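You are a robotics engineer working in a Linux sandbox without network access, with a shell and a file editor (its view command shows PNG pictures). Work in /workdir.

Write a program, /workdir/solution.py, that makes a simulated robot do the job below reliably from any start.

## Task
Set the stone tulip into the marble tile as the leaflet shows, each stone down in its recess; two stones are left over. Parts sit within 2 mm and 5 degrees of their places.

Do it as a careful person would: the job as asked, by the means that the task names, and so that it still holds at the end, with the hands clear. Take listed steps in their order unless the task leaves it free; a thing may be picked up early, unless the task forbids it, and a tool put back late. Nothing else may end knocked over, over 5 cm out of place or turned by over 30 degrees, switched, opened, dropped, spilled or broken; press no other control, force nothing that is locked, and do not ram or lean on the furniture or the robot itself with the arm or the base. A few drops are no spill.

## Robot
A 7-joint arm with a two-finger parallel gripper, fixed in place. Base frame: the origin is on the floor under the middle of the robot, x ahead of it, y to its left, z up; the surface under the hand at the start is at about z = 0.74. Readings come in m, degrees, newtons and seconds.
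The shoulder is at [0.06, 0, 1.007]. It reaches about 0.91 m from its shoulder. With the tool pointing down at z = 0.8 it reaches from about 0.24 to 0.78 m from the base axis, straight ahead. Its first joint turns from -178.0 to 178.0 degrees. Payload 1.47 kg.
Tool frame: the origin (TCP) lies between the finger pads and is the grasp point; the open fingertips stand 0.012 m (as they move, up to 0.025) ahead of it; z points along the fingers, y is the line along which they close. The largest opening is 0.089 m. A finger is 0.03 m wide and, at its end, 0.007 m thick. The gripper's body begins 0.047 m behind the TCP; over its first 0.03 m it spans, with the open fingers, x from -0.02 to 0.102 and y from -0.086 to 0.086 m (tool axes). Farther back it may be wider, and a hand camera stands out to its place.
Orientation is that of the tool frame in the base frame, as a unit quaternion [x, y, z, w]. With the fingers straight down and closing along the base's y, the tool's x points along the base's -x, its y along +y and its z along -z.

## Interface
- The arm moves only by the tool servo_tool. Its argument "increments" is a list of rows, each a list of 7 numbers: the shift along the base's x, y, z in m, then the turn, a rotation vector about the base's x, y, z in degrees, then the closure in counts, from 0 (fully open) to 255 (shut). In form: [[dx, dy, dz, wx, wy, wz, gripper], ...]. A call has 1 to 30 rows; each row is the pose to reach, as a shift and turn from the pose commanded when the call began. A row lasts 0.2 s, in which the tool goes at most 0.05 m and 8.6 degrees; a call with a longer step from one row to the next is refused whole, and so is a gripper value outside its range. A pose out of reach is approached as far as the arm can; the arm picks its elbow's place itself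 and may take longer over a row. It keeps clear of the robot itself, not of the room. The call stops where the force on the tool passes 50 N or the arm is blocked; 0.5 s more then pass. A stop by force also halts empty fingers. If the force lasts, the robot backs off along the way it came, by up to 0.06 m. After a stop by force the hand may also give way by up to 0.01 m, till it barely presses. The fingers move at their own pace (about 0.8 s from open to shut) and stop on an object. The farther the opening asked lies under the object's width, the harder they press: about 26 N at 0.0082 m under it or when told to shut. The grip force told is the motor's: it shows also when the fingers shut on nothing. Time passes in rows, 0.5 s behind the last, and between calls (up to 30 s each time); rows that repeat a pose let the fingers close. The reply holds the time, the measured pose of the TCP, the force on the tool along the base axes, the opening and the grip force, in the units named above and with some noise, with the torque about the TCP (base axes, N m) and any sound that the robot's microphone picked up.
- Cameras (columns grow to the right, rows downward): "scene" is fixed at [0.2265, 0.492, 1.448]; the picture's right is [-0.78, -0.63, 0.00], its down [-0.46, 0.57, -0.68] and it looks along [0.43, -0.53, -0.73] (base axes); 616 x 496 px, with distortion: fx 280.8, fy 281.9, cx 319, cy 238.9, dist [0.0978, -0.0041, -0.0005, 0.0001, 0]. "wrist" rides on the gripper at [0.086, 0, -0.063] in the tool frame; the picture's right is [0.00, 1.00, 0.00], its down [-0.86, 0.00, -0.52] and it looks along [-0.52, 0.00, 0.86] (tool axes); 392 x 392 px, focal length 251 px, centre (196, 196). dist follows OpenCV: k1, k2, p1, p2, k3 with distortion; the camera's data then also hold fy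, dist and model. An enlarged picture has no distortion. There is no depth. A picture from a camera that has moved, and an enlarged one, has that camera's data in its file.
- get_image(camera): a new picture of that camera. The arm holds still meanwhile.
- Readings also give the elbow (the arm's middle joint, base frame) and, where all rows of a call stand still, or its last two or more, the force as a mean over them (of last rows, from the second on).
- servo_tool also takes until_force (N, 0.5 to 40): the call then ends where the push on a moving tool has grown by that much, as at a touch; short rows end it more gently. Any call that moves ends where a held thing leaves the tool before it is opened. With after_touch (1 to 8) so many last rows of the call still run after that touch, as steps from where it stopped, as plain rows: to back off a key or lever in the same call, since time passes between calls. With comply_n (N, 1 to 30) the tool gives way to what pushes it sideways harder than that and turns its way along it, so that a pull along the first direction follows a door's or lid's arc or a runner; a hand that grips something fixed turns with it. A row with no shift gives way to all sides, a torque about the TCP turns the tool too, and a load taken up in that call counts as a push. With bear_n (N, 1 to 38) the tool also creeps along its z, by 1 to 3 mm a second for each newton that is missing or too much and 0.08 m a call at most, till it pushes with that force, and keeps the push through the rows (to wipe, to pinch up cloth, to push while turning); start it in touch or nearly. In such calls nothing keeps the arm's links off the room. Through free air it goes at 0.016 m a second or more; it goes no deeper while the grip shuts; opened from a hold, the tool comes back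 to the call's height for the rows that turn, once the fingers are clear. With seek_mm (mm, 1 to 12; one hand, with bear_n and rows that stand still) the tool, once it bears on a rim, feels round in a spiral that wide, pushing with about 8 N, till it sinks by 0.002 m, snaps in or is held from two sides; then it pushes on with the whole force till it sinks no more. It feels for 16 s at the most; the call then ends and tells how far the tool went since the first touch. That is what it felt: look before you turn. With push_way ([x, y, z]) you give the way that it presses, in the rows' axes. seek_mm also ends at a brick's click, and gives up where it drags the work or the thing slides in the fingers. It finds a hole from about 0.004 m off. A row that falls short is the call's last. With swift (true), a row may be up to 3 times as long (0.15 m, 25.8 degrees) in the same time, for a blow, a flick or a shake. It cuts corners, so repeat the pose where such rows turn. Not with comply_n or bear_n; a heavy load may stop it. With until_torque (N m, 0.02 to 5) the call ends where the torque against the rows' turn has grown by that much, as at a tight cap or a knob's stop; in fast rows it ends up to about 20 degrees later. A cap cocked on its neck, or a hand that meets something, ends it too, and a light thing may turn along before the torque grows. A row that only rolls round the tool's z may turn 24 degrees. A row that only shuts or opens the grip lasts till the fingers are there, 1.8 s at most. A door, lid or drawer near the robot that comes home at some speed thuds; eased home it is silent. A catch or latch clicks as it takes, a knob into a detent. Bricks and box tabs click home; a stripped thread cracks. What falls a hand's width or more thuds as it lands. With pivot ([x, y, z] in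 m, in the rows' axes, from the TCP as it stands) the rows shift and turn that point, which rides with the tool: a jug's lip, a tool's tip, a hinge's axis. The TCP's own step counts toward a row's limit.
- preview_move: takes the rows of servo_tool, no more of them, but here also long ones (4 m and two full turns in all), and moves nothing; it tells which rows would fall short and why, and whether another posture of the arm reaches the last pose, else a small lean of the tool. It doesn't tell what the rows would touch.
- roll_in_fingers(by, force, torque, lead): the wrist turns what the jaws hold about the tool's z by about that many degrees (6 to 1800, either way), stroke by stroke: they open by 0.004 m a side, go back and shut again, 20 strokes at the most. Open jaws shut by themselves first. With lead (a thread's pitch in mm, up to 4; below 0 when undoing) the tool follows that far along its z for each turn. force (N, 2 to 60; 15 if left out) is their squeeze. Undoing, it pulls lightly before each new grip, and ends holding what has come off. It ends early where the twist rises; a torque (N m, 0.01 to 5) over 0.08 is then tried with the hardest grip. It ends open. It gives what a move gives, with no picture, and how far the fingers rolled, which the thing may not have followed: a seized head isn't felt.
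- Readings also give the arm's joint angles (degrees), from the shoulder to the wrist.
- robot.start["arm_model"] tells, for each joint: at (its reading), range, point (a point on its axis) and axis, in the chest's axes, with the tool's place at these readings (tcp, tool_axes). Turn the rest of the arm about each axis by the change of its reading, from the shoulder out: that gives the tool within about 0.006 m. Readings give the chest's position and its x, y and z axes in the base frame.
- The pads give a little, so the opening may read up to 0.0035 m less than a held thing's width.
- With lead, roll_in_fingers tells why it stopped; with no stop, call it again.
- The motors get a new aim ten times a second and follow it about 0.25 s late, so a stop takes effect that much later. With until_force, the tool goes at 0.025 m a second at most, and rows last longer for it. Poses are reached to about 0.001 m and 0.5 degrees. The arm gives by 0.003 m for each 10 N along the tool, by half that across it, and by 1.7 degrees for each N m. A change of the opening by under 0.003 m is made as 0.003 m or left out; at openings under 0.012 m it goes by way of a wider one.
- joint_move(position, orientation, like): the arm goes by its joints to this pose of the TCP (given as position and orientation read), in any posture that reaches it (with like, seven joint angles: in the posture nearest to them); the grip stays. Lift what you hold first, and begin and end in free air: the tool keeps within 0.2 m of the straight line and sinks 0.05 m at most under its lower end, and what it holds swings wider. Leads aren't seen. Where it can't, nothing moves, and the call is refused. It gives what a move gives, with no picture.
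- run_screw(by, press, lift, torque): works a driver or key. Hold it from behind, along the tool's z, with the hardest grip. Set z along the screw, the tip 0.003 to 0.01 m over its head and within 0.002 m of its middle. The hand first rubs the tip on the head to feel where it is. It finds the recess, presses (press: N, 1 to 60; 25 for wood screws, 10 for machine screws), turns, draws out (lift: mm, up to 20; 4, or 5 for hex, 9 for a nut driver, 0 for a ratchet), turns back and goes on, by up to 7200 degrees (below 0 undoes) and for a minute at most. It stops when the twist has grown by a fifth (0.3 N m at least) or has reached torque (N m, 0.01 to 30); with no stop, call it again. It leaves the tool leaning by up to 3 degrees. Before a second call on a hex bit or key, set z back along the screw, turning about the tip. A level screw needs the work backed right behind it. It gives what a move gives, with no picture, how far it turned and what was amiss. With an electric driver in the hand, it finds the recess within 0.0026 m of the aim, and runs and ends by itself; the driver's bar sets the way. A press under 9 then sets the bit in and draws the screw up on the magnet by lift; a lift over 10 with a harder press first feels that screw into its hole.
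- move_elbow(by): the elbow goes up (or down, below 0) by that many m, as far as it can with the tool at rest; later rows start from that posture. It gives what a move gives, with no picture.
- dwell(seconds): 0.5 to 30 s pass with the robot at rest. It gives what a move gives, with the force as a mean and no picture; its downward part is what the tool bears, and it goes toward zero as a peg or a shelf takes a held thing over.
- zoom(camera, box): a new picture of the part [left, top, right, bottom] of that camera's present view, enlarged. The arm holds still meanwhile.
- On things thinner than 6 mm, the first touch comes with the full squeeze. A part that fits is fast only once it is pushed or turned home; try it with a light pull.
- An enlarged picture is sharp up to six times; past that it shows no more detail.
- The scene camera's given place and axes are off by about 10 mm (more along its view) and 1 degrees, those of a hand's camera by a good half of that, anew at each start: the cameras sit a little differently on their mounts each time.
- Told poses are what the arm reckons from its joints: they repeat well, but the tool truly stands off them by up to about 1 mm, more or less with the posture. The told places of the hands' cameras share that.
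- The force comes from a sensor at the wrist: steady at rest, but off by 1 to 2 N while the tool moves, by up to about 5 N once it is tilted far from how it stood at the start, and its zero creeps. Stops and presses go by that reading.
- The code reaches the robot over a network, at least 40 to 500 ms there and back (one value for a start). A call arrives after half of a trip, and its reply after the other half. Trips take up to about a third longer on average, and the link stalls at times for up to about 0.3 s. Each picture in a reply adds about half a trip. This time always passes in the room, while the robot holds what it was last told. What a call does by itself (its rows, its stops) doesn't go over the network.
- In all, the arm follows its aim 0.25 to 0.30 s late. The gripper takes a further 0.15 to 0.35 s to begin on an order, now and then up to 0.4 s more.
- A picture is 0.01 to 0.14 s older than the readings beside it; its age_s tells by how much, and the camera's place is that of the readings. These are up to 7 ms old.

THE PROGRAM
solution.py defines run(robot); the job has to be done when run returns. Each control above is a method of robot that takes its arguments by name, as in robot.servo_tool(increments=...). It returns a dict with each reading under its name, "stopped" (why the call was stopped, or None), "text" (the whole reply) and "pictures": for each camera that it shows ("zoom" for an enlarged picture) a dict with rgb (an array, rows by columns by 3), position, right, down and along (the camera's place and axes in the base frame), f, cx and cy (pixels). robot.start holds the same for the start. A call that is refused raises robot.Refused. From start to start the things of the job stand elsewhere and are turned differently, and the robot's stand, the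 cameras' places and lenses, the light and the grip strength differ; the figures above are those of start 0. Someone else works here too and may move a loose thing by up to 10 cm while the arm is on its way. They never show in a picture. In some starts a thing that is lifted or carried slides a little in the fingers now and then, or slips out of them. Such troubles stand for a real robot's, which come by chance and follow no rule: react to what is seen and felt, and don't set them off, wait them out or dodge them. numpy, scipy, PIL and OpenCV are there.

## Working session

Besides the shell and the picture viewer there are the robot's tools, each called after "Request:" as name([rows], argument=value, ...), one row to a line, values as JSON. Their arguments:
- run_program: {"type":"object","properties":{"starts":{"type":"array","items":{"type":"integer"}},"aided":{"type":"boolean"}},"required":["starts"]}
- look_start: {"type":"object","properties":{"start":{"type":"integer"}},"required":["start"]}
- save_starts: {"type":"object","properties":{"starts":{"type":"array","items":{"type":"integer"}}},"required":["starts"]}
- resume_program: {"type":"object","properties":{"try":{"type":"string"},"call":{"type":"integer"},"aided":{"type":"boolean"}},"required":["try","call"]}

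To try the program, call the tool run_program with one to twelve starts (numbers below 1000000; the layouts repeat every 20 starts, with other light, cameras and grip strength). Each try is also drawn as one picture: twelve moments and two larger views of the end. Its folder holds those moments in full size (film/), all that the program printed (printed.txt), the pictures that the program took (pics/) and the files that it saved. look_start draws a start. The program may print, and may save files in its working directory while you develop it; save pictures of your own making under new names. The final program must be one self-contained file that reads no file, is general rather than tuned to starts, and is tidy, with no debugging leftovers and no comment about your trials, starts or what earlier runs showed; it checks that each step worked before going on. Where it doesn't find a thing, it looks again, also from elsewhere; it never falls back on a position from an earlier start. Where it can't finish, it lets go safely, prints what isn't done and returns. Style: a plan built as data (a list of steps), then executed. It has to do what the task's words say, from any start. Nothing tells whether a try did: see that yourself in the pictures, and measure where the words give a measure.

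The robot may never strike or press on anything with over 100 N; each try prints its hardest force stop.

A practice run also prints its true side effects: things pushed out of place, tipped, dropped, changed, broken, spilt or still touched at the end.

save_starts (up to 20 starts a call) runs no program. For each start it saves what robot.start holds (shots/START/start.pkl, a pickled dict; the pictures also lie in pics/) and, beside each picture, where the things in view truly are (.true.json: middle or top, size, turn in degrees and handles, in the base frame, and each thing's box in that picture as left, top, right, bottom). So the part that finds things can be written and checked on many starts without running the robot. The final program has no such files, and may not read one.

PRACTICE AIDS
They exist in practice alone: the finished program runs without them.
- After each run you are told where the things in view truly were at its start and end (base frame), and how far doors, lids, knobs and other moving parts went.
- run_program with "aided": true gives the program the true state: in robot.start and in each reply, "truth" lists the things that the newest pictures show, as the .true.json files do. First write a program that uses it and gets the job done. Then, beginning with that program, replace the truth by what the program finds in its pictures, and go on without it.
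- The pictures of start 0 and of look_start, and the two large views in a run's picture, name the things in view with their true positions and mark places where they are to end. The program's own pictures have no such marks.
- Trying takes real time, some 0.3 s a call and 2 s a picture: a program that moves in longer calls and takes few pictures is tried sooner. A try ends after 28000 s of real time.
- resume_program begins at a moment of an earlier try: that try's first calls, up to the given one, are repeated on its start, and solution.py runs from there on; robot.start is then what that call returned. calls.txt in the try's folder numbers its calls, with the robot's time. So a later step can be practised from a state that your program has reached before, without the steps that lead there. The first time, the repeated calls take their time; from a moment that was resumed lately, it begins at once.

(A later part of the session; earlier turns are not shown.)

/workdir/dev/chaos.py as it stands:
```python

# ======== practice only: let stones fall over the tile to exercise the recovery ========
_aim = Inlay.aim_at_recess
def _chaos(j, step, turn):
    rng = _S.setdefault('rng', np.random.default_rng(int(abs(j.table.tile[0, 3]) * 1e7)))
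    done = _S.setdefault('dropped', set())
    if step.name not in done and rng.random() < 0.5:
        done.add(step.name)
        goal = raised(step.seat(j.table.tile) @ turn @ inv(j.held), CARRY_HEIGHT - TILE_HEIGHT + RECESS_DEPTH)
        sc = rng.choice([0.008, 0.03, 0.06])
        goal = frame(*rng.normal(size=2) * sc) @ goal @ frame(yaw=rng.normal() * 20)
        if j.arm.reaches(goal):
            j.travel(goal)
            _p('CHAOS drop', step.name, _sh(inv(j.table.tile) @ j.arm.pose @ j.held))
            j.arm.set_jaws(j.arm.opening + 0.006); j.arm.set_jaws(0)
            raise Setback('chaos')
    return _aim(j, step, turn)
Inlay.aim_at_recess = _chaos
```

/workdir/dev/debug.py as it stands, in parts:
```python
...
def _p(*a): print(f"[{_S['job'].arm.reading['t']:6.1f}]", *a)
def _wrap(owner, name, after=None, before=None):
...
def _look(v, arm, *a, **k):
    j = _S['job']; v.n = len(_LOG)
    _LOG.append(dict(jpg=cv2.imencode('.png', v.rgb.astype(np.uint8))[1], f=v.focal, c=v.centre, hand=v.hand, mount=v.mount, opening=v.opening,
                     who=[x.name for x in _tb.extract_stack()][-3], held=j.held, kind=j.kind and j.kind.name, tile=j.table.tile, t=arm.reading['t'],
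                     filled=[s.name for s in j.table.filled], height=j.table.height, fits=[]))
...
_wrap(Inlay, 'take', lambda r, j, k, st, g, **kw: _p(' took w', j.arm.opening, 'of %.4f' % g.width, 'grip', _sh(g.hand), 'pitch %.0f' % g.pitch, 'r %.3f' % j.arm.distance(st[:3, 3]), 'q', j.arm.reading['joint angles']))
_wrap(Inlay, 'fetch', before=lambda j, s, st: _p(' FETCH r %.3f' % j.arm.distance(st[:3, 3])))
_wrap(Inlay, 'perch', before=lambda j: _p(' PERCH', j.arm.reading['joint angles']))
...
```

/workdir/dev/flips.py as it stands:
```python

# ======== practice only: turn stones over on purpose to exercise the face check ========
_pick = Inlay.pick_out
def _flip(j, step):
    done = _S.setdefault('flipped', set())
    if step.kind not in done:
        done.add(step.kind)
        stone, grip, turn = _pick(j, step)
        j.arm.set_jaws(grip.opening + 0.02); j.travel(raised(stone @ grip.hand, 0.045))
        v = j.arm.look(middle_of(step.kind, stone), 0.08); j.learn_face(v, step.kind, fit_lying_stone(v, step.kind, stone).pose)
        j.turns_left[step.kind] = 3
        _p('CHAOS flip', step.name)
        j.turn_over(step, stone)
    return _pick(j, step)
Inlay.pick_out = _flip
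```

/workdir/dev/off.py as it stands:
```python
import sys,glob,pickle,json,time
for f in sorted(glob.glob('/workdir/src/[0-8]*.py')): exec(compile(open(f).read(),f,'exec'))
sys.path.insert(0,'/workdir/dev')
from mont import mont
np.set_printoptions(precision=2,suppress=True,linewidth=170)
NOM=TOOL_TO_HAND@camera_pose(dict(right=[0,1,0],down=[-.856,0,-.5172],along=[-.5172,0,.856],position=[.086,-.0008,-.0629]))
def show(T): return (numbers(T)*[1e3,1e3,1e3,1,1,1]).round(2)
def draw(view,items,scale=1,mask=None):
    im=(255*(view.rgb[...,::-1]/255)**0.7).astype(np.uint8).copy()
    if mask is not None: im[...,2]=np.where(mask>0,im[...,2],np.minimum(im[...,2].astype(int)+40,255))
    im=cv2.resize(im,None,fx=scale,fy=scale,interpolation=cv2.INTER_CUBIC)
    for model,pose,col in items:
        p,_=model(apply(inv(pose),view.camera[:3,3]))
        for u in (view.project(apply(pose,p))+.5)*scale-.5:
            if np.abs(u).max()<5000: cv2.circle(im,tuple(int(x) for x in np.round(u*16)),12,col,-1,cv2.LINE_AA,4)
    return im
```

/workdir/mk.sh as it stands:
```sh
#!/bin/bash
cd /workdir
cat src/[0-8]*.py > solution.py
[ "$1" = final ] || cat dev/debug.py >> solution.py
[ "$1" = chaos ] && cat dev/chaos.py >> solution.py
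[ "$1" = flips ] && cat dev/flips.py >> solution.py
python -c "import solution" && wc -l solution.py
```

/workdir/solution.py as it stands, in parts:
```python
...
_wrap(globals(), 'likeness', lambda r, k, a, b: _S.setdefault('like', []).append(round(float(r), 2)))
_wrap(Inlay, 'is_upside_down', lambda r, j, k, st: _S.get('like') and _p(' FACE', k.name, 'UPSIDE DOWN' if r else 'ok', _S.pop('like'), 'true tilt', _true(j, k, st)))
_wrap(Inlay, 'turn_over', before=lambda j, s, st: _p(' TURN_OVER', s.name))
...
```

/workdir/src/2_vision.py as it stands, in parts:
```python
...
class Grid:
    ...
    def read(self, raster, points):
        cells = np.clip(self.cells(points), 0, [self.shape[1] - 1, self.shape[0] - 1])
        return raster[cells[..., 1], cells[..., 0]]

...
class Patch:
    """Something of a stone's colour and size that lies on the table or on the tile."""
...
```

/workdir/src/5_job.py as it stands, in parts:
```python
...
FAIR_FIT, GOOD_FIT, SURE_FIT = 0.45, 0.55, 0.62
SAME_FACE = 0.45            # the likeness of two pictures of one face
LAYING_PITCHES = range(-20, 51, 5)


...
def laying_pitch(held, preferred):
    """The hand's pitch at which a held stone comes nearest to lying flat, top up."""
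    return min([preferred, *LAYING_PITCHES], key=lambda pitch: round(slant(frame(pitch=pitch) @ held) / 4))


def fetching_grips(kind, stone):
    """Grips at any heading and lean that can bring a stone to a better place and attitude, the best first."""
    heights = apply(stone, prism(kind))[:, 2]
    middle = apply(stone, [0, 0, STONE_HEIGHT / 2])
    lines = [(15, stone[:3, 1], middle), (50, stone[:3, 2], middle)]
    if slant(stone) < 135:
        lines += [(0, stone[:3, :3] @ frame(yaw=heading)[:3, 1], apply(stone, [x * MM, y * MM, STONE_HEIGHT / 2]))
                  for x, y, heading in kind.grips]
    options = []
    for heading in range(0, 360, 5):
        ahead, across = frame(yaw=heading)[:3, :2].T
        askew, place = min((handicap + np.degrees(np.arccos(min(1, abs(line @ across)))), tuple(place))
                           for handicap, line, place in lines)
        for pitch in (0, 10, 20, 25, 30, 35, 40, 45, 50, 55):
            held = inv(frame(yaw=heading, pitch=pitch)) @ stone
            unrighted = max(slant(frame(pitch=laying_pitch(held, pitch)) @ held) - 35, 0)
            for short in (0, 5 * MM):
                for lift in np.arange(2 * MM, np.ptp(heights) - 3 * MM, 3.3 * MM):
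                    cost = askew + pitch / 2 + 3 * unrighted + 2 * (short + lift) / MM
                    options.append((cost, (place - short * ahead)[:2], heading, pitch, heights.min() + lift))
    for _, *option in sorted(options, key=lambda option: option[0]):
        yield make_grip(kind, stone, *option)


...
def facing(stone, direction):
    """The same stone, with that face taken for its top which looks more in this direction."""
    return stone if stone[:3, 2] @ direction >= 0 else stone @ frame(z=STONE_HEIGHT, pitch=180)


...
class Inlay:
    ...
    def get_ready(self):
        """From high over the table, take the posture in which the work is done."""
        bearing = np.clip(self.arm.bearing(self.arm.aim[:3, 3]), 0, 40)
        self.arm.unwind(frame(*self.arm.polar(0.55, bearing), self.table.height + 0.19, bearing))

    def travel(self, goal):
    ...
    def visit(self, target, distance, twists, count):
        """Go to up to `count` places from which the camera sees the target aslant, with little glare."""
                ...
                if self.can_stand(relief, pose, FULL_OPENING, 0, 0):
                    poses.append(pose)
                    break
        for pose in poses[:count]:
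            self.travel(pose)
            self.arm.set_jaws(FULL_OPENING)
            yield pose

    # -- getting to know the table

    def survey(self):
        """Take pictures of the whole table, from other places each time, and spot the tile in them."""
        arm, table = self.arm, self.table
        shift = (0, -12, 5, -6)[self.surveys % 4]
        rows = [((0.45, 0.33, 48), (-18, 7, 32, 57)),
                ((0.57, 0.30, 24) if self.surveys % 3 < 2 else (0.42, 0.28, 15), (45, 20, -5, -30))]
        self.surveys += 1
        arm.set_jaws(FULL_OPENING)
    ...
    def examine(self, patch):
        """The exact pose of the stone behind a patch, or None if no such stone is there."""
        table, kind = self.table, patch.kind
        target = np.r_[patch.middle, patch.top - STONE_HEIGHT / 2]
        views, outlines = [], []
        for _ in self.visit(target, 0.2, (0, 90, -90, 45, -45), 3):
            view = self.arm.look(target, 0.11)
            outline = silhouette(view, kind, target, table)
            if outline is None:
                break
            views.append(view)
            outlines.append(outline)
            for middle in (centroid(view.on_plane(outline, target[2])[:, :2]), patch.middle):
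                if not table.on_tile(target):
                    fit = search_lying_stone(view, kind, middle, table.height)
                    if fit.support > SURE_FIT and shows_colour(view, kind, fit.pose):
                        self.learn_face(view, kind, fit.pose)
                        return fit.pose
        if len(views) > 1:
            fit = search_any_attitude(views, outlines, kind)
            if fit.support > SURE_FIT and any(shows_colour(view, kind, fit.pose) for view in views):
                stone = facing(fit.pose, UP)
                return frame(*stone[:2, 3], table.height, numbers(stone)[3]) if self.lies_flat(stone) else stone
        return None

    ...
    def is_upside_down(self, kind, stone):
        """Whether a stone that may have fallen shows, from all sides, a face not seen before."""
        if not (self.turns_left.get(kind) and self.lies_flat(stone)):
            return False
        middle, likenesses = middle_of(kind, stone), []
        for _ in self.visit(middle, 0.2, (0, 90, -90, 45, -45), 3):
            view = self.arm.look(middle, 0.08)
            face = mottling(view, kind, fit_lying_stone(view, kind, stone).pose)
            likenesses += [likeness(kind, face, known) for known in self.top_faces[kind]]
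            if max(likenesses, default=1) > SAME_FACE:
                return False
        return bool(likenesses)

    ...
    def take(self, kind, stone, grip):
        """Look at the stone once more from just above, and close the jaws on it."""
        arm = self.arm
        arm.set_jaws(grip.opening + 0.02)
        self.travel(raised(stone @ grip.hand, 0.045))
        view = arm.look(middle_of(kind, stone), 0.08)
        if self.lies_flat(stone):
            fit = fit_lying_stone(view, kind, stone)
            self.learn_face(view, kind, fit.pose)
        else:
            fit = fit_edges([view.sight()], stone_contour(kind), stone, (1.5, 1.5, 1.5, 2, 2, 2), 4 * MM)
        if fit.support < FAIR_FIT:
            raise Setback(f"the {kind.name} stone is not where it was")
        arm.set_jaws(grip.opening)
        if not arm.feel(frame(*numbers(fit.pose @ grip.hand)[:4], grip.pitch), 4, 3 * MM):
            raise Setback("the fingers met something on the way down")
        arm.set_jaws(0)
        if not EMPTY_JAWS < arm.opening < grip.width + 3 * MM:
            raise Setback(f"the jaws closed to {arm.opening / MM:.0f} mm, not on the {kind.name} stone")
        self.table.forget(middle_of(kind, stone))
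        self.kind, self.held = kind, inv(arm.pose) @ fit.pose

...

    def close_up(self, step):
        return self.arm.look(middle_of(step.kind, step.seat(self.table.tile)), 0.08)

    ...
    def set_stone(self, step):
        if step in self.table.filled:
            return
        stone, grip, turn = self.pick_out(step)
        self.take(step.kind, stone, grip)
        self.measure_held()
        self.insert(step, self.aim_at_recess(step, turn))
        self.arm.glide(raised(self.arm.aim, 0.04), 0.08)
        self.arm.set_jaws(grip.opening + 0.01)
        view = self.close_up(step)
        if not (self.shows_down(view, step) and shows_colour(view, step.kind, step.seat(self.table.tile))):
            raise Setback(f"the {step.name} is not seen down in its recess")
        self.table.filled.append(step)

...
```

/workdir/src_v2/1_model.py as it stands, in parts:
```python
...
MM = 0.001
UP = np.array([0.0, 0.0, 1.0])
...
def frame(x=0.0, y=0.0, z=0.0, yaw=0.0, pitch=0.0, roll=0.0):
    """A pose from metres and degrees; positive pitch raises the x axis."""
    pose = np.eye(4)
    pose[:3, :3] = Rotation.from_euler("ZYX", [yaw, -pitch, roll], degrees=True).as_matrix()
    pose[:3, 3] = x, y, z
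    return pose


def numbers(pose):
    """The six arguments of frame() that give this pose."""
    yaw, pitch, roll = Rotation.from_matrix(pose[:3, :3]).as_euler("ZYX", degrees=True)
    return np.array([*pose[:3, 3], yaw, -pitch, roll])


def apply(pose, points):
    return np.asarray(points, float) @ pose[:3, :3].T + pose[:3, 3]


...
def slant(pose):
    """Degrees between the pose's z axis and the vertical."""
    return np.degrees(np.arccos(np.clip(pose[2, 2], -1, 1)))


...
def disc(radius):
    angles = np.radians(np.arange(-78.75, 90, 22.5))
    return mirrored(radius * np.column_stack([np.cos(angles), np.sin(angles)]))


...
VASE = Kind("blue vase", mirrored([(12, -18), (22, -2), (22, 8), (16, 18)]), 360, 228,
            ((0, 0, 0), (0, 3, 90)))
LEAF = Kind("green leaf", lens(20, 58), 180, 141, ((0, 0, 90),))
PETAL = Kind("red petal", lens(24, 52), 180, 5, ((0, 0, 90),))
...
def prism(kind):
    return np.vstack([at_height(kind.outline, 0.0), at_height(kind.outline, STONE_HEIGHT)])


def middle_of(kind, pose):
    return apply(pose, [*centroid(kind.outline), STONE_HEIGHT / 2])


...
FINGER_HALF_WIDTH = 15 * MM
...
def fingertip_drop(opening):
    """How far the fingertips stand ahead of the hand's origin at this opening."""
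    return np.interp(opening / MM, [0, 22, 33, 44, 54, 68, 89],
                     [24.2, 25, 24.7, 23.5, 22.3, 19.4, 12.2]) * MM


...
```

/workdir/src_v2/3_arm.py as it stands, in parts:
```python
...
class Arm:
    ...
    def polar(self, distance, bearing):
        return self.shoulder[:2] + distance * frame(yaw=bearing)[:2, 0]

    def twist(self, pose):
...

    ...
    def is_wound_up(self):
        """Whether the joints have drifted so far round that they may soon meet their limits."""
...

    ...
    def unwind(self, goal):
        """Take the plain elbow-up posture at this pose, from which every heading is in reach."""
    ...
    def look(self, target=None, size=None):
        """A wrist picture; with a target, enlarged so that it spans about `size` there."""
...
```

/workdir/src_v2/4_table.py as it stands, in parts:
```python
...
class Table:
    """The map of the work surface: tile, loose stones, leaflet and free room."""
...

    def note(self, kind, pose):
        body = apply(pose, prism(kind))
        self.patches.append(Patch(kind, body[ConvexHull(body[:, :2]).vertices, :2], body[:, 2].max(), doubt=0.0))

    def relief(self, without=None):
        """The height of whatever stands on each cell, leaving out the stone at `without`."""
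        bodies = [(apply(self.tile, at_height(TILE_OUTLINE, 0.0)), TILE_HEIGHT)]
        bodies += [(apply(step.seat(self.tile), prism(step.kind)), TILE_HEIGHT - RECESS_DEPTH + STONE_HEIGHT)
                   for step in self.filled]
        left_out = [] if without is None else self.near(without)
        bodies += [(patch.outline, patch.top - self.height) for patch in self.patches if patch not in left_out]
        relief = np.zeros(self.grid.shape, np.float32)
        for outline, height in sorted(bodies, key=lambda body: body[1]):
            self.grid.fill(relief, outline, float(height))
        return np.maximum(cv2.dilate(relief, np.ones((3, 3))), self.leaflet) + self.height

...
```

```bash
cd /workdir && grep "chart" runs/014_start43/printed.txt | python -c "
import sys,re
for l in sys.stdin: print(l[:9], re.findall(r'(?:red|blu|bla)\([^)]*\)',l))"; grep "blue vase\|PUT DOWN" runs/014_start43/printed.txt | head -8 | sed 's/  */ /g' | cut -c1-140; python dev/pp.py 014_start43 1 22 99 92 94
```

```text
[  18.4]  ['red(0.726,-0.073;0.1)', 'red(1.014,-0.225;0.1)', 'blu(0.415,0.347;0.4)', 'bla(0.623,-0.074;0.0)', 'bla(0.995,-0.197;0.8)', 'bla(0.964,-0.284;1.1)']
[  66.1]  ['red(0.726,-0.077;0.1)', 'red(1.016,-0.229;0.1)', 'blu(0.420,0.349;0.3)', 'bla(0.623,-0.081;0.1)', 'bla(0.996,-0.200;0.8)', 'bla(0.967,-0.288;1.1)']
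[ 173.1]  ['red(0.726,-0.075;0.2)', 'blu(0.388,0.269;0.2)', 'red(1.016,-0.219;1.0)']
[ 188.4]  ['red(0.726,-0.075;0.2)', 'blu(0.388,0.268;0.2)', 'red(1.016,-0.219;1.0)']
[ 687.3]  ['red(0.480,-0.042;0.4)', 'red(1.010,-0.227;1.1)', 'red(0.479,-0.061;1.3)', 'bla(0.623,-0.078;0.0)', 'bla(0.992,-0.199;0.3)']
[ 702.6]  ['red(0.480,-0.042;0.4)', 'red(1.010,-0.227;1.1)', 'red(0.479,-0.063;1.2)', 'red(0.482,-0.022;1.6)', 'bla(0.623,-0.078;0.0)', 'bla(0.992,-0.199;0.3)']
[ 769.2]  ['red(1.013,-0.226;0.1)', 'red(0.480,-0.037;0.4)', 'bla(0.623,-0.082;0.0)']
[ 783.7]  ['red(1.013,-0.226;0.1)', 'red(0.480,-0.037;0.4)', 'red(0.479,-0.061;1.1)', 'bla(0.623,-0.082;0.0)']
[ 843.1]  ['red(0.482,-0.042;0.5)', 'red(1.018,-0.232;0.6)', 'bla(0.623,-0.077;0.1)', 'bla(0.993,-0.201;0.5)', 'bla(0.965,-0.288;1.0)']
[ 858.4]  ['red(0.482,-0.042;0.5)', 'red(1.018,-0.232;0.6)', 'bla(0.623,-0.077;0.1)', 'bla(0.993,-0.201;0.5)', 'bla(0.487,-0.011;1.0)', 'bla(0.965,-0.288;1.0)']
[ 916.7]  ['red(0.486,-0.047;0.4)', 'red(1.009,-0.230;1.0)', 'bla(0.623,-0.081;0.0)']
[ 932.0]  ['red(0.486,-0.047;0.4)', 'red(1.009,-0.230;1.0)', 'bla(0.623,-0.081;0.0)', 'bla(0.490,-0.015;1.1)']
[1011.2]  ['red(0.485,-0.055;0.4)', 'red(1.012,-0.228;1.2)', 'bla(0.623,-0.077;0.0)', 'bla(0.991,-0.200;0.3)']
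[1025.7]  ['red(0.485,-0.055;0.4)', 'red(1.012,-0.228;1.2)', 'bla(0.623,-0.077;0.0)', 'bla(0.991,-0.200;0.3)', 'bla(0.490,-0.021;1.0)']
[1085.5]  ['red(1.014,-0.226;0.4)', 'red(0.487,-0.059;0.5)', 'bla(0.622,-0.082;0.0)']
[1102.0]  ['red(1.014,-0.226;0.4)', 'red(0.487,-0.059;0.5)', 'bla(0.622,-0.082;0.0)', 'bla(0.492,-0.028;1.0)']
[1182.7]  ['red(0.488,-0.060;0.4)', 'red(1.013,-0.226;1.1)', 'bla(0.623,-0.079;0.0)', 'bla(0.965,-0.287;0.7)', 'bla(0.990,-0.200;0.9)']
[1198.1]  ['red(0.488,-0.060;0.4)', 'red(1.013,-0.226;1.1)', 'red(0.487,-0.082;1.3)', 'red(0.490,-0.040;1.7)', 'bla(0.623,-0.079;0.0)', 'bla(0.965,-0.287;0.7)', 'bla(0.990,-0.200;0.9)']
[ 72.9] pic14 lying blue vase [421.02 349.96 740.6 148.98 -0.01 0.03] sup 0.91
[ 105.7] PUT DOWN [358.8 292.6 779.8 142.18 -20.22 0.01]
[ 114.8] pic17 lying blue vase [389.44 274.23 740.68 140.99 -0.01 0.02] sup 0.36
[ 114.8] pic17 lying blue vase [375.04 281.23 740.66 139.54 0. 0.01] sup 0.18
[ 119.8] pic18 lying blue vase [384.82 273. 740.67 140.84 0.01 0. ] sup 0.40
[ 119.8] pic18 lying blue vase [381.85 275.44 740.64 140.59 0.01 -0.01] sup 0.28
[ 128.9] pic19 lying blue vase [388.64 269.54 740.07 140.88 -0.06 0.05] sup 0.81
[ 133.4] pic20 lying blue vase [388.62 269.58 740.51 140.69 -0. 0.02] sup 0.91
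```

View /workdir/v/pp.png

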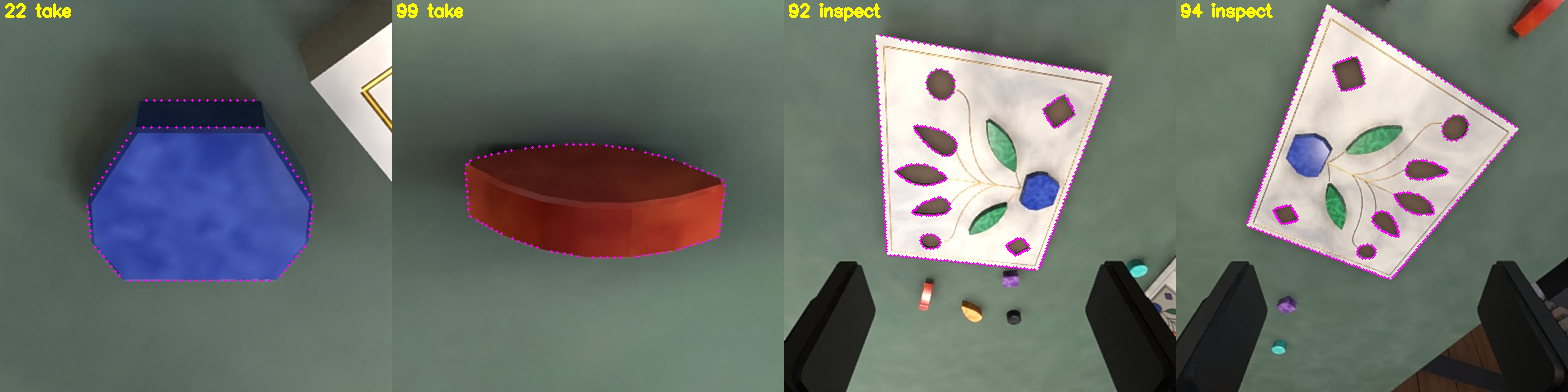

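```bash
cd /workdir && python - <<'E'
p='/workdir/src/5_job.py'; s=open(p).read()
s=s.replace("LAYING_PITCHES = range(-20, 51, 5)\n","""LAYING_PITCHES = range(-25, 51, 5)
FETCHING_STANCES = [(0, 10)] + [(pitch, short) for pitch in (0, 10, *range(20, 56, 5)) for short in (0, 5)]
""")
a=s.index("        for pitch in (0, 10, 20, 25"); b=s.index("    for _, *option in sorted(options")
s=s[:a]+'''        for pitch, short in FETCHING_STANCES:
            held = inv(frame(yaw=heading, pitch=pitch)) @ stone
            unrighted = max(slant(frame(pitch=laying_pitch(held, pitch)) @ held) - 35, 0)
            options += [(askew + pitch / 2 + 3 * unrighted + 2 * (short + lift),
                         (place - short * MM * ahead)[:2], heading, pitch, foot + lift * MM) for lift in (2, 5, 8)]
'''+s[b:]
s=s.replace("    heights = apply(stone, prism(kind))[:, 2]\n","    foot = apply(stone, prism(kind))[:, 2].min()\n")
s=s.replace("stone, (1.5, 1.5, 1.5, 2, 2, 2), 4 * MM)","stone, (0.5, 0.5, 0.5, 1, 1, 1), 3 * MM)")
s=s.replace("if fit.support > SURE_FIT and any(shows_colour","if fit.support > GOOD_FIT and any(shows_colour")
s=s.replace('''        """From high over the table, take the posture in which the work is done."""
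        bearing = np.clip(self.arm.bearing(self.arm.aim[:3, 3]), 0, 40)
        self.arm.unwind(frame(*self.arm.polar(0.55, bearing), self.table.height + 0.19, bearing))
''','''        """From high over the table, take the posture for work; by way of a straight wrist if wound up."""
        arm, height = self.arm, self.table.height
        bearing = np.clip(arm.bearing(arm.aim[:3, 3]), 0, 40)
        if arm.is_wound_up():
            arm.unwind(frame(*arm.polar(0.45, bearing), height + 0.33, bearing, 48))
        arm.unwind(frame(*arm.polar(0.55, bearing), height + 0.19, bearing))
''')
s=s.replace('''    # -- getting to know the table
''','''    def close_ups(self, target, size):
        """Up to three enlarged pictures of a stone, from other sides after each survey."""
        twists = np.add((0, 90, -90, 45, -45), (-20, 0, 20)[self.surveys % 3])
        for _ in self.visit(target, 0.2, twists, 3):
            yield self.arm.look(target, size)

    # -- getting to know the table
''')
s=s.replace('''        for _ in self.visit(target, 0.2, (0, 90, -90, 45, -45), 3):
            view = self.arm.look(target, 0.11)
''','''        for view in self.close_ups(target, 0.11):
''')
s=s.replace('''        middle, likenesses = middle_of(kind, stone), []
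        for _ in self.visit(middle, 0.2, (0, 90, -90, 45, -45), 3):
            view = self.arm.look(middle, 0.08)
''','''        likenesses = []
        for view in self.close_ups(middle_of(kind, stone), 0.08):
''')
s=s.replace("def close_up(self, step)","def look_at_seat(self, step)").replace("self.close_up(step)","self.look_at_seat(step)")
open(p,'w').write(s)

p='/workdir/src/4_table.py'; s=open(p).read()
a=s.index("    def note(self"); b=s.index("    def relief(self")
s=s[:a]+'''    def note(self, kind, pose):
        """Enter a stone of known pose, in place of the patches that were it or its shadow."""
        body = apply(pose, prism(kind))
        outline = body[ConvexHull(body[:, :2]).vertices, :2]
        contour = outline.astype(np.float32)
        self.patches = [patch for patch in self.patches
                        if cv2.pointPolygonTest(contour, tuple(patch.middle), True) < -6 * MM]
        self.patches.append(Patch(kind, outline, body[:, 2].max(), doubt=0.0))

'''+s[b:]
open(p,'w').write(s)
s=open('/workdir/dev/debug.py').read()
s=s.replace("who=[x.name for x in _tb.extract_stack()][-3]","who=[{'look_at_seat': 'close_up', 'circle_tile': 'calibrate'}.get(x.name, x.name) for x in _tb.extract_stack() if x.name != 'close_ups'][-3]")
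s=s.replace("_wrap(Inlay, 'fetch', before","_wrap(Inlay, 'take', before=lambda j, k, st, g: g.pitch + slant(st) > 20 and _p(' GRIP w %.0f pitch %d twist %.0f z %.1f' % (g.width * 1e3, g.pitch, j.arm.twist(st @ g.hand), (apply(st @ g.hand, [-FINGER_HALF_WIDTH, 0, -fingertip_drop(g.width)])[2] - j.table.height) * 1e3)))\n_wrap(Inlay, 'fetch', before")
open('/workdir/dev/debug.py','w').write(s)
E
./mk.sh flips; python - <<'E'
exec(open('/workdir/dev/off.py').read())
import time
T=Table(); T.patches=[Patch(PETAL,disc(10)+[.5+d,.1],.75,1) for d in (0,.02,.03,.04)]; T.note(PETAL,frame(.5,.1,.74,90)); print([p.middle for p in T.patches])
for k in (LEAF,VASE):
  for name,st in (('flat',frame(.5,.1,.74,33)),('flip',facing(frame(.5,.1,.74,33),-UP)),('edge',frame(.5,.1,.75,33,90))):
    t=time.time(); G=fetching_grips(k,st); out=[]
    for _ in range(3):
        g=next(G); h=st@g.hand; held=inv(g.hand); lp=laying_pitch(held,g.pitch)
        out.append(f"yaw {numbers(h)[3]:.0f} p {g.pitch} w {g.width*1e3:.0f} lay {lp} -> {slant(frame(pitch=lp)@held):.0f}")
    print(k.name,name,out,'%.1fs'%(time.time()-t))
E
```

```text
1642 solution.py
[array([0.54, 0.1 ]), array([0.5, 0.1])]
green leaf flat ['yaw -55 p 0 w 20 lay 0 -> 0', 'yaw 125 p 0 w 20 lay 0 -> 0', 'yaw -60 p 0 w 20 lay 0 -> 0'] 0.4s
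green leaf flip ['yaw 35 p 55 w 58 lay -25 -> 100', 'yaw -145 p 55 w 58 lay -25 -> 100', 'yaw -150 p 55 w 58 lay -25 -> 100'] 0.4s
green leaf edge ['yaw -145 p 0 w 58 lay 50 -> 40', 'yaw 35 p 30 w 58 lay -25 -> 35', 'yaw -150 p 0 w 59 lay 50 -> 40'] 0.4s
blue vase flat ['yaw 35 p 0 w 37 lay 0 -> 0', 'yaw -145 p 0 w 37 lay 0 -> 0', 'yaw -55 p 0 w 44 lay 0 -> 0'] 0.4s
blue vase flip ['yaw 35 p 55 w 37 lay -25 -> 100', 'yaw -145 p 55 w 37 lay -25 -> 100', 'yaw -150 p 55 w 37 lay -25 -> 100'] 0.4s
blue vase edge ['yaw -145 p 0 w 36 lay 50 -> 40', 'yaw 35 p 30 w 36 lay -25 -> 35', 'yaw -150 p 0 w 37 lay 50 -> 40'] 0.4s
```

Request:
run_program(starts=[43,50,55,57], aided=true)

```text
start 43: the program ran to its end; ended at 1682 s after 738 calls; force stops 0; side effects: none; picture: runs/015_start43/film.png
truly, at the start (base frame, m): marble tile middle [0.606, 0.199, 0.749], turned 91.0 degrees; blue vase stone middle [0.421, 0.35, 0.746], turned 149.0 degrees; green leaf stone middle [0.668, 0.001, 0.746], turned 108.0 degrees; green leaf stone middle [0.547, 0.376, 0.746], turned -96.0 degrees; red petal stone middle [0.726, -0.077, 0.746], turned -6.0 degrees; orange teardrop stone middle [0.734, 0.373, 0.747], turned -75.0 degrees; orange teardrop stone middle [0.553, -0.074, 0.747], turned 45.0 degrees; teal round stone middle [0.77, 0.059, 0.746], turned 165.0 degrees; teal round stone middle [0.496, 0.542, 0.746], turned 24.0 degrees; purple square stone middle [0.526, 0.42, 0.746], turned -121.0 degrees; purple square stone middle [0.598, 0.009, 0.746], turned 103.0 degrees; black round stone middle [0.625, -0.08, 0.746], turned -90.0 degrees
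truly, at the end (base frame, m): marble tile middle [0.606, 0.199, 0.749], turned 91.0 degrees; blue vase stone middle [0.674, 0.201, 0.759], turned 91.0 degrees; green leaf stone middle [0.624, 0.155, 0.759], turned -37.0 degrees; green leaf stone middle [0.623, 0.244, 0.759], turned -141.0 degrees; red petal stone middle [0.545, 0.199, 0.759], turned 91.0 degrees; orange teardrop stone middle [0.557, 0.239, 0.76], turned 67.0 degrees; orange teardrop stone middle [0.558, 0.157, 0.76], turned 115.0 degrees; teal round stone middle [0.561, 0.107, 0.759], turned -156.0 degrees; teal round stone middle [0.558, 0.29, 0.759], turned 2.0 degrees; purple square stone middle [0.668, 0.284, 0.759], turned -134.0 degrees; purple square stone middle [0.671, 0.116, 0.759], turned 136.0 degrees; leaflet middle [0.916, 0.129, 0.873], turned -94.0 degrees; black round stone middle [0.625, -0.08, 0.746], turned -90.0 degrees; yellow petal stone middle [0.72, 0.48, 0.746], turned -75.0 degrees

start 50: the program ran to its end; ended at 2235 s after 974 calls; force stops 0; side effects: none; picture: runs/015_start50/film.png
truly, at the start (base frame, m): marble tile middle [0.532, 0.233, 0.749], turned -179.0 degrees; blue vase stone middle [0.467, 0.435, 0.746], turned 56.0 degrees; green leaf stone middle [0.637, 0.08, 0.746], turned 168.0 degrees; green leaf stone middle [0.615, 0.536, 0.746], turned 7.0 degrees; red petal stone middle [0.569, -0.069, 0.746], turned 65.0 degrees; orange teardrop stone middle [0.703, 0.32, 0.747], turned 98.0 degrees; orange teardrop stone middle [0.575, -0.182, 0.747], turned 150.0 degrees; teal round stone middle [0.819, 0.059, 0.746], turned -110.0 degrees; teal round stone middle [0.455, 0.501, 0.746], turned 39.0 degrees; purple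 square stone middle [0.719, 0.364, 0.746], turned -89.0 degrees; purple square stone middle [0.566, 0.09, 0.746], turned -85.0 degrees
truly, at the end (base frame, m): marble tile middle [0.532, 0.232, 0.749], turned -179.0 degrees; blue vase stone middle [0.531, 0.301, 0.759], turned -179.0 degrees; green leaf stone middle [0.576, 0.252, 0.759], turned 53.0 degrees; green leaf stone middle [0.488, 0.25, 0.759], turned -51.0 degrees; red petal stone middle [0.534, 0.172, 0.759], turned -179.0 degrees; orange teardrop stone middle [0.574, 0.185, 0.76], turned -155.0 degrees; orange teardrop stone middle [0.492, 0.183, 0.76], turned 157.0 degrees; teal round stone middle [0.625, 0.188, 0.759], turned -21.0 degrees; teal round stone middle [0.442, 0.185, 0.759], turned 2.0 degrees; purple square stone middle [0.615, 0.298, 0.759], turned -134.0 degrees; purple square stone middle [0.447, 0.295, 0.759], turned -44.0 degrees; black round stone middle [0.625, -0.08, 0.746], turned -90.0 degrees; yellow petal stone middle [0.72, 0.48, 0.746], turned -75.0 degrees; leaflet middle [0.921, 0.336, 0.873], turned -76.0 degrees

start 55: the program ran to its end; ended at 1987 s after 829 calls; force stops 0; side effects: none; picture: runs/015_start55/film.png
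truly, at the start (base frame, m): marble tile middle [0.395, 0.16, 0.749], turned 110.0 degrees; blue vase stone middle [0.554, 0.362, 0.746], turned -72.0 degrees; green leaf stone middle [0.655, 0.109, 0.746], turned -139.0 degrees; green leaf stone middle [0.574, 0.444, 0.746], turned -97.0 degrees; red petal stone middle [0.71, 0.037, 0.746], turned 12.0 degrees; orange teardrop stone middle [0.658, 0.364, 0.747], turned -79.0 degrees; orange teardrop stone middle [0.498, -0.071, 0.747], turned 82.0 degrees; teal round stone middle [0.742, -0.065, 0.746], turned 34.0 degrees; teal round stone middle [0.396, 0.364, 0.746], turned 18.0 degrees; purple square stone middle [0.731, 0.257, 0.746], turned -180.0 degrees; purple square stone middle [0.679, -0.078, 0.746], turned -160.0 degrees; black round stone middle [0.625, -0.13, 0.746], turned -90.0 degrees
truly, at the end (base frame, m): marble tile middle [0.395, 0.16, 0.749], turned 110.0 degrees; blue vase stone middle [0.459, 0.184, 0.759], turned 110.0 degrees; green leaf stone middle [0.427, 0.125, 0.759], turned -18.0 degrees; green leaf stone middle [0.396, 0.208, 0.759], turned -121.0 degrees; red petal stone middle [0.338, 0.139, 0.759], turned -70.0 degrees; orange teardrop stone middle [0.336, 0.182, 0.76], turned 86.0 degrees; orange teardrop stone middle [0.363, 0.105, 0.76], turned 134.0 degrees; teal round stone middle [0.32, 0.23, 0.759], turned 88.0 degrees; teal round stone middle [0.383, 0.059, 0.759], turned -24.0 degrees; purple square stone middle [0.426, 0.261, 0.759], turned -115.0 degrees; purple square stone middle [0.484, 0.104, 0.759], turned 155.0 degrees; black round stone middle [0.625, -0.13, 0.746], turned -90.0 degrees

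start 57: the program ran to its end; ended at 1663 s after 747 calls; force stops 0; side effects: none; picture: runs/015_start57/film.png
truly, at the start (base frame, m): marble tile middle [0.498, 0.284, 0.749], turned 177.0 degrees; blue vase stone middle [0.515, 0.471, 0.746], turned -24.0 degrees; green leaf stone middle [0.689, 0.184, 0.746], turned 110.0 degrees; green leaf stone middle [0.642, 0.562, 0.746], turned -27.0 degrees; red petal stone middle [0.744, 0.019, 0.746], turned 164.0 degrees; orange teardrop stone middle [0.758, 0.361, 0.747], turned -52.0 degrees; orange teardrop stone middle [0.395, 0.002, 0.747], turned 86.0 degrees; teal round stone middle [0.701, 0.101, 0.746], turned 156.0 degrees; teal round stone middle [0.434, 0.51, 0.746], turned -114.0 degrees; purple square stone middle [0.72, 0.433, 0.746], turned -71.0 degrees; purple square stone middle [0.495, 0.118, 0.746], turned -78.0 degrees
truly, at the end (base frame, m): marble tile middle [0.498, 0.284, 0.749], turned 177.0 degrees; blue vase stone middle [0.501, 0.352, 0.759], turned 177.0 degrees; green leaf stone middle [0.542, 0.3, 0.759], turned 49.0 degrees; green leaf stone middle [0.455, 0.304, 0.759], turned -55.0 degrees; red petal stone middle [0.495, 0.224, 0.759], turned -3.0 degrees; orange teardrop stone middle [0.537, 0.234, 0.76], turned -158.0 degrees; orange teardrop stone middle [0.455, 0.238, 0.76], turned 153.0 degrees; teal round stone middle [0.587, 0.233, 0.759], turned 178.0 degrees; teal round stone middle [0.405, 0.242, 0.759], turned -137.0 degrees; purple square stone middle [0.585, 0.344, 0.759], turned -138.0 degrees; purple square stone middle [0.417, 0.352, 0.759], turned -48.0 degrees; black round stone middle [0.625, 0.02, 0.746], turned -90.0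 degrees; yellow petal stone middle [0.72, 0.58, 0.746], turned -75.0 degrees; leaflet middle [0.939, 0.307, 0.873], turned -87.0 degrees
```

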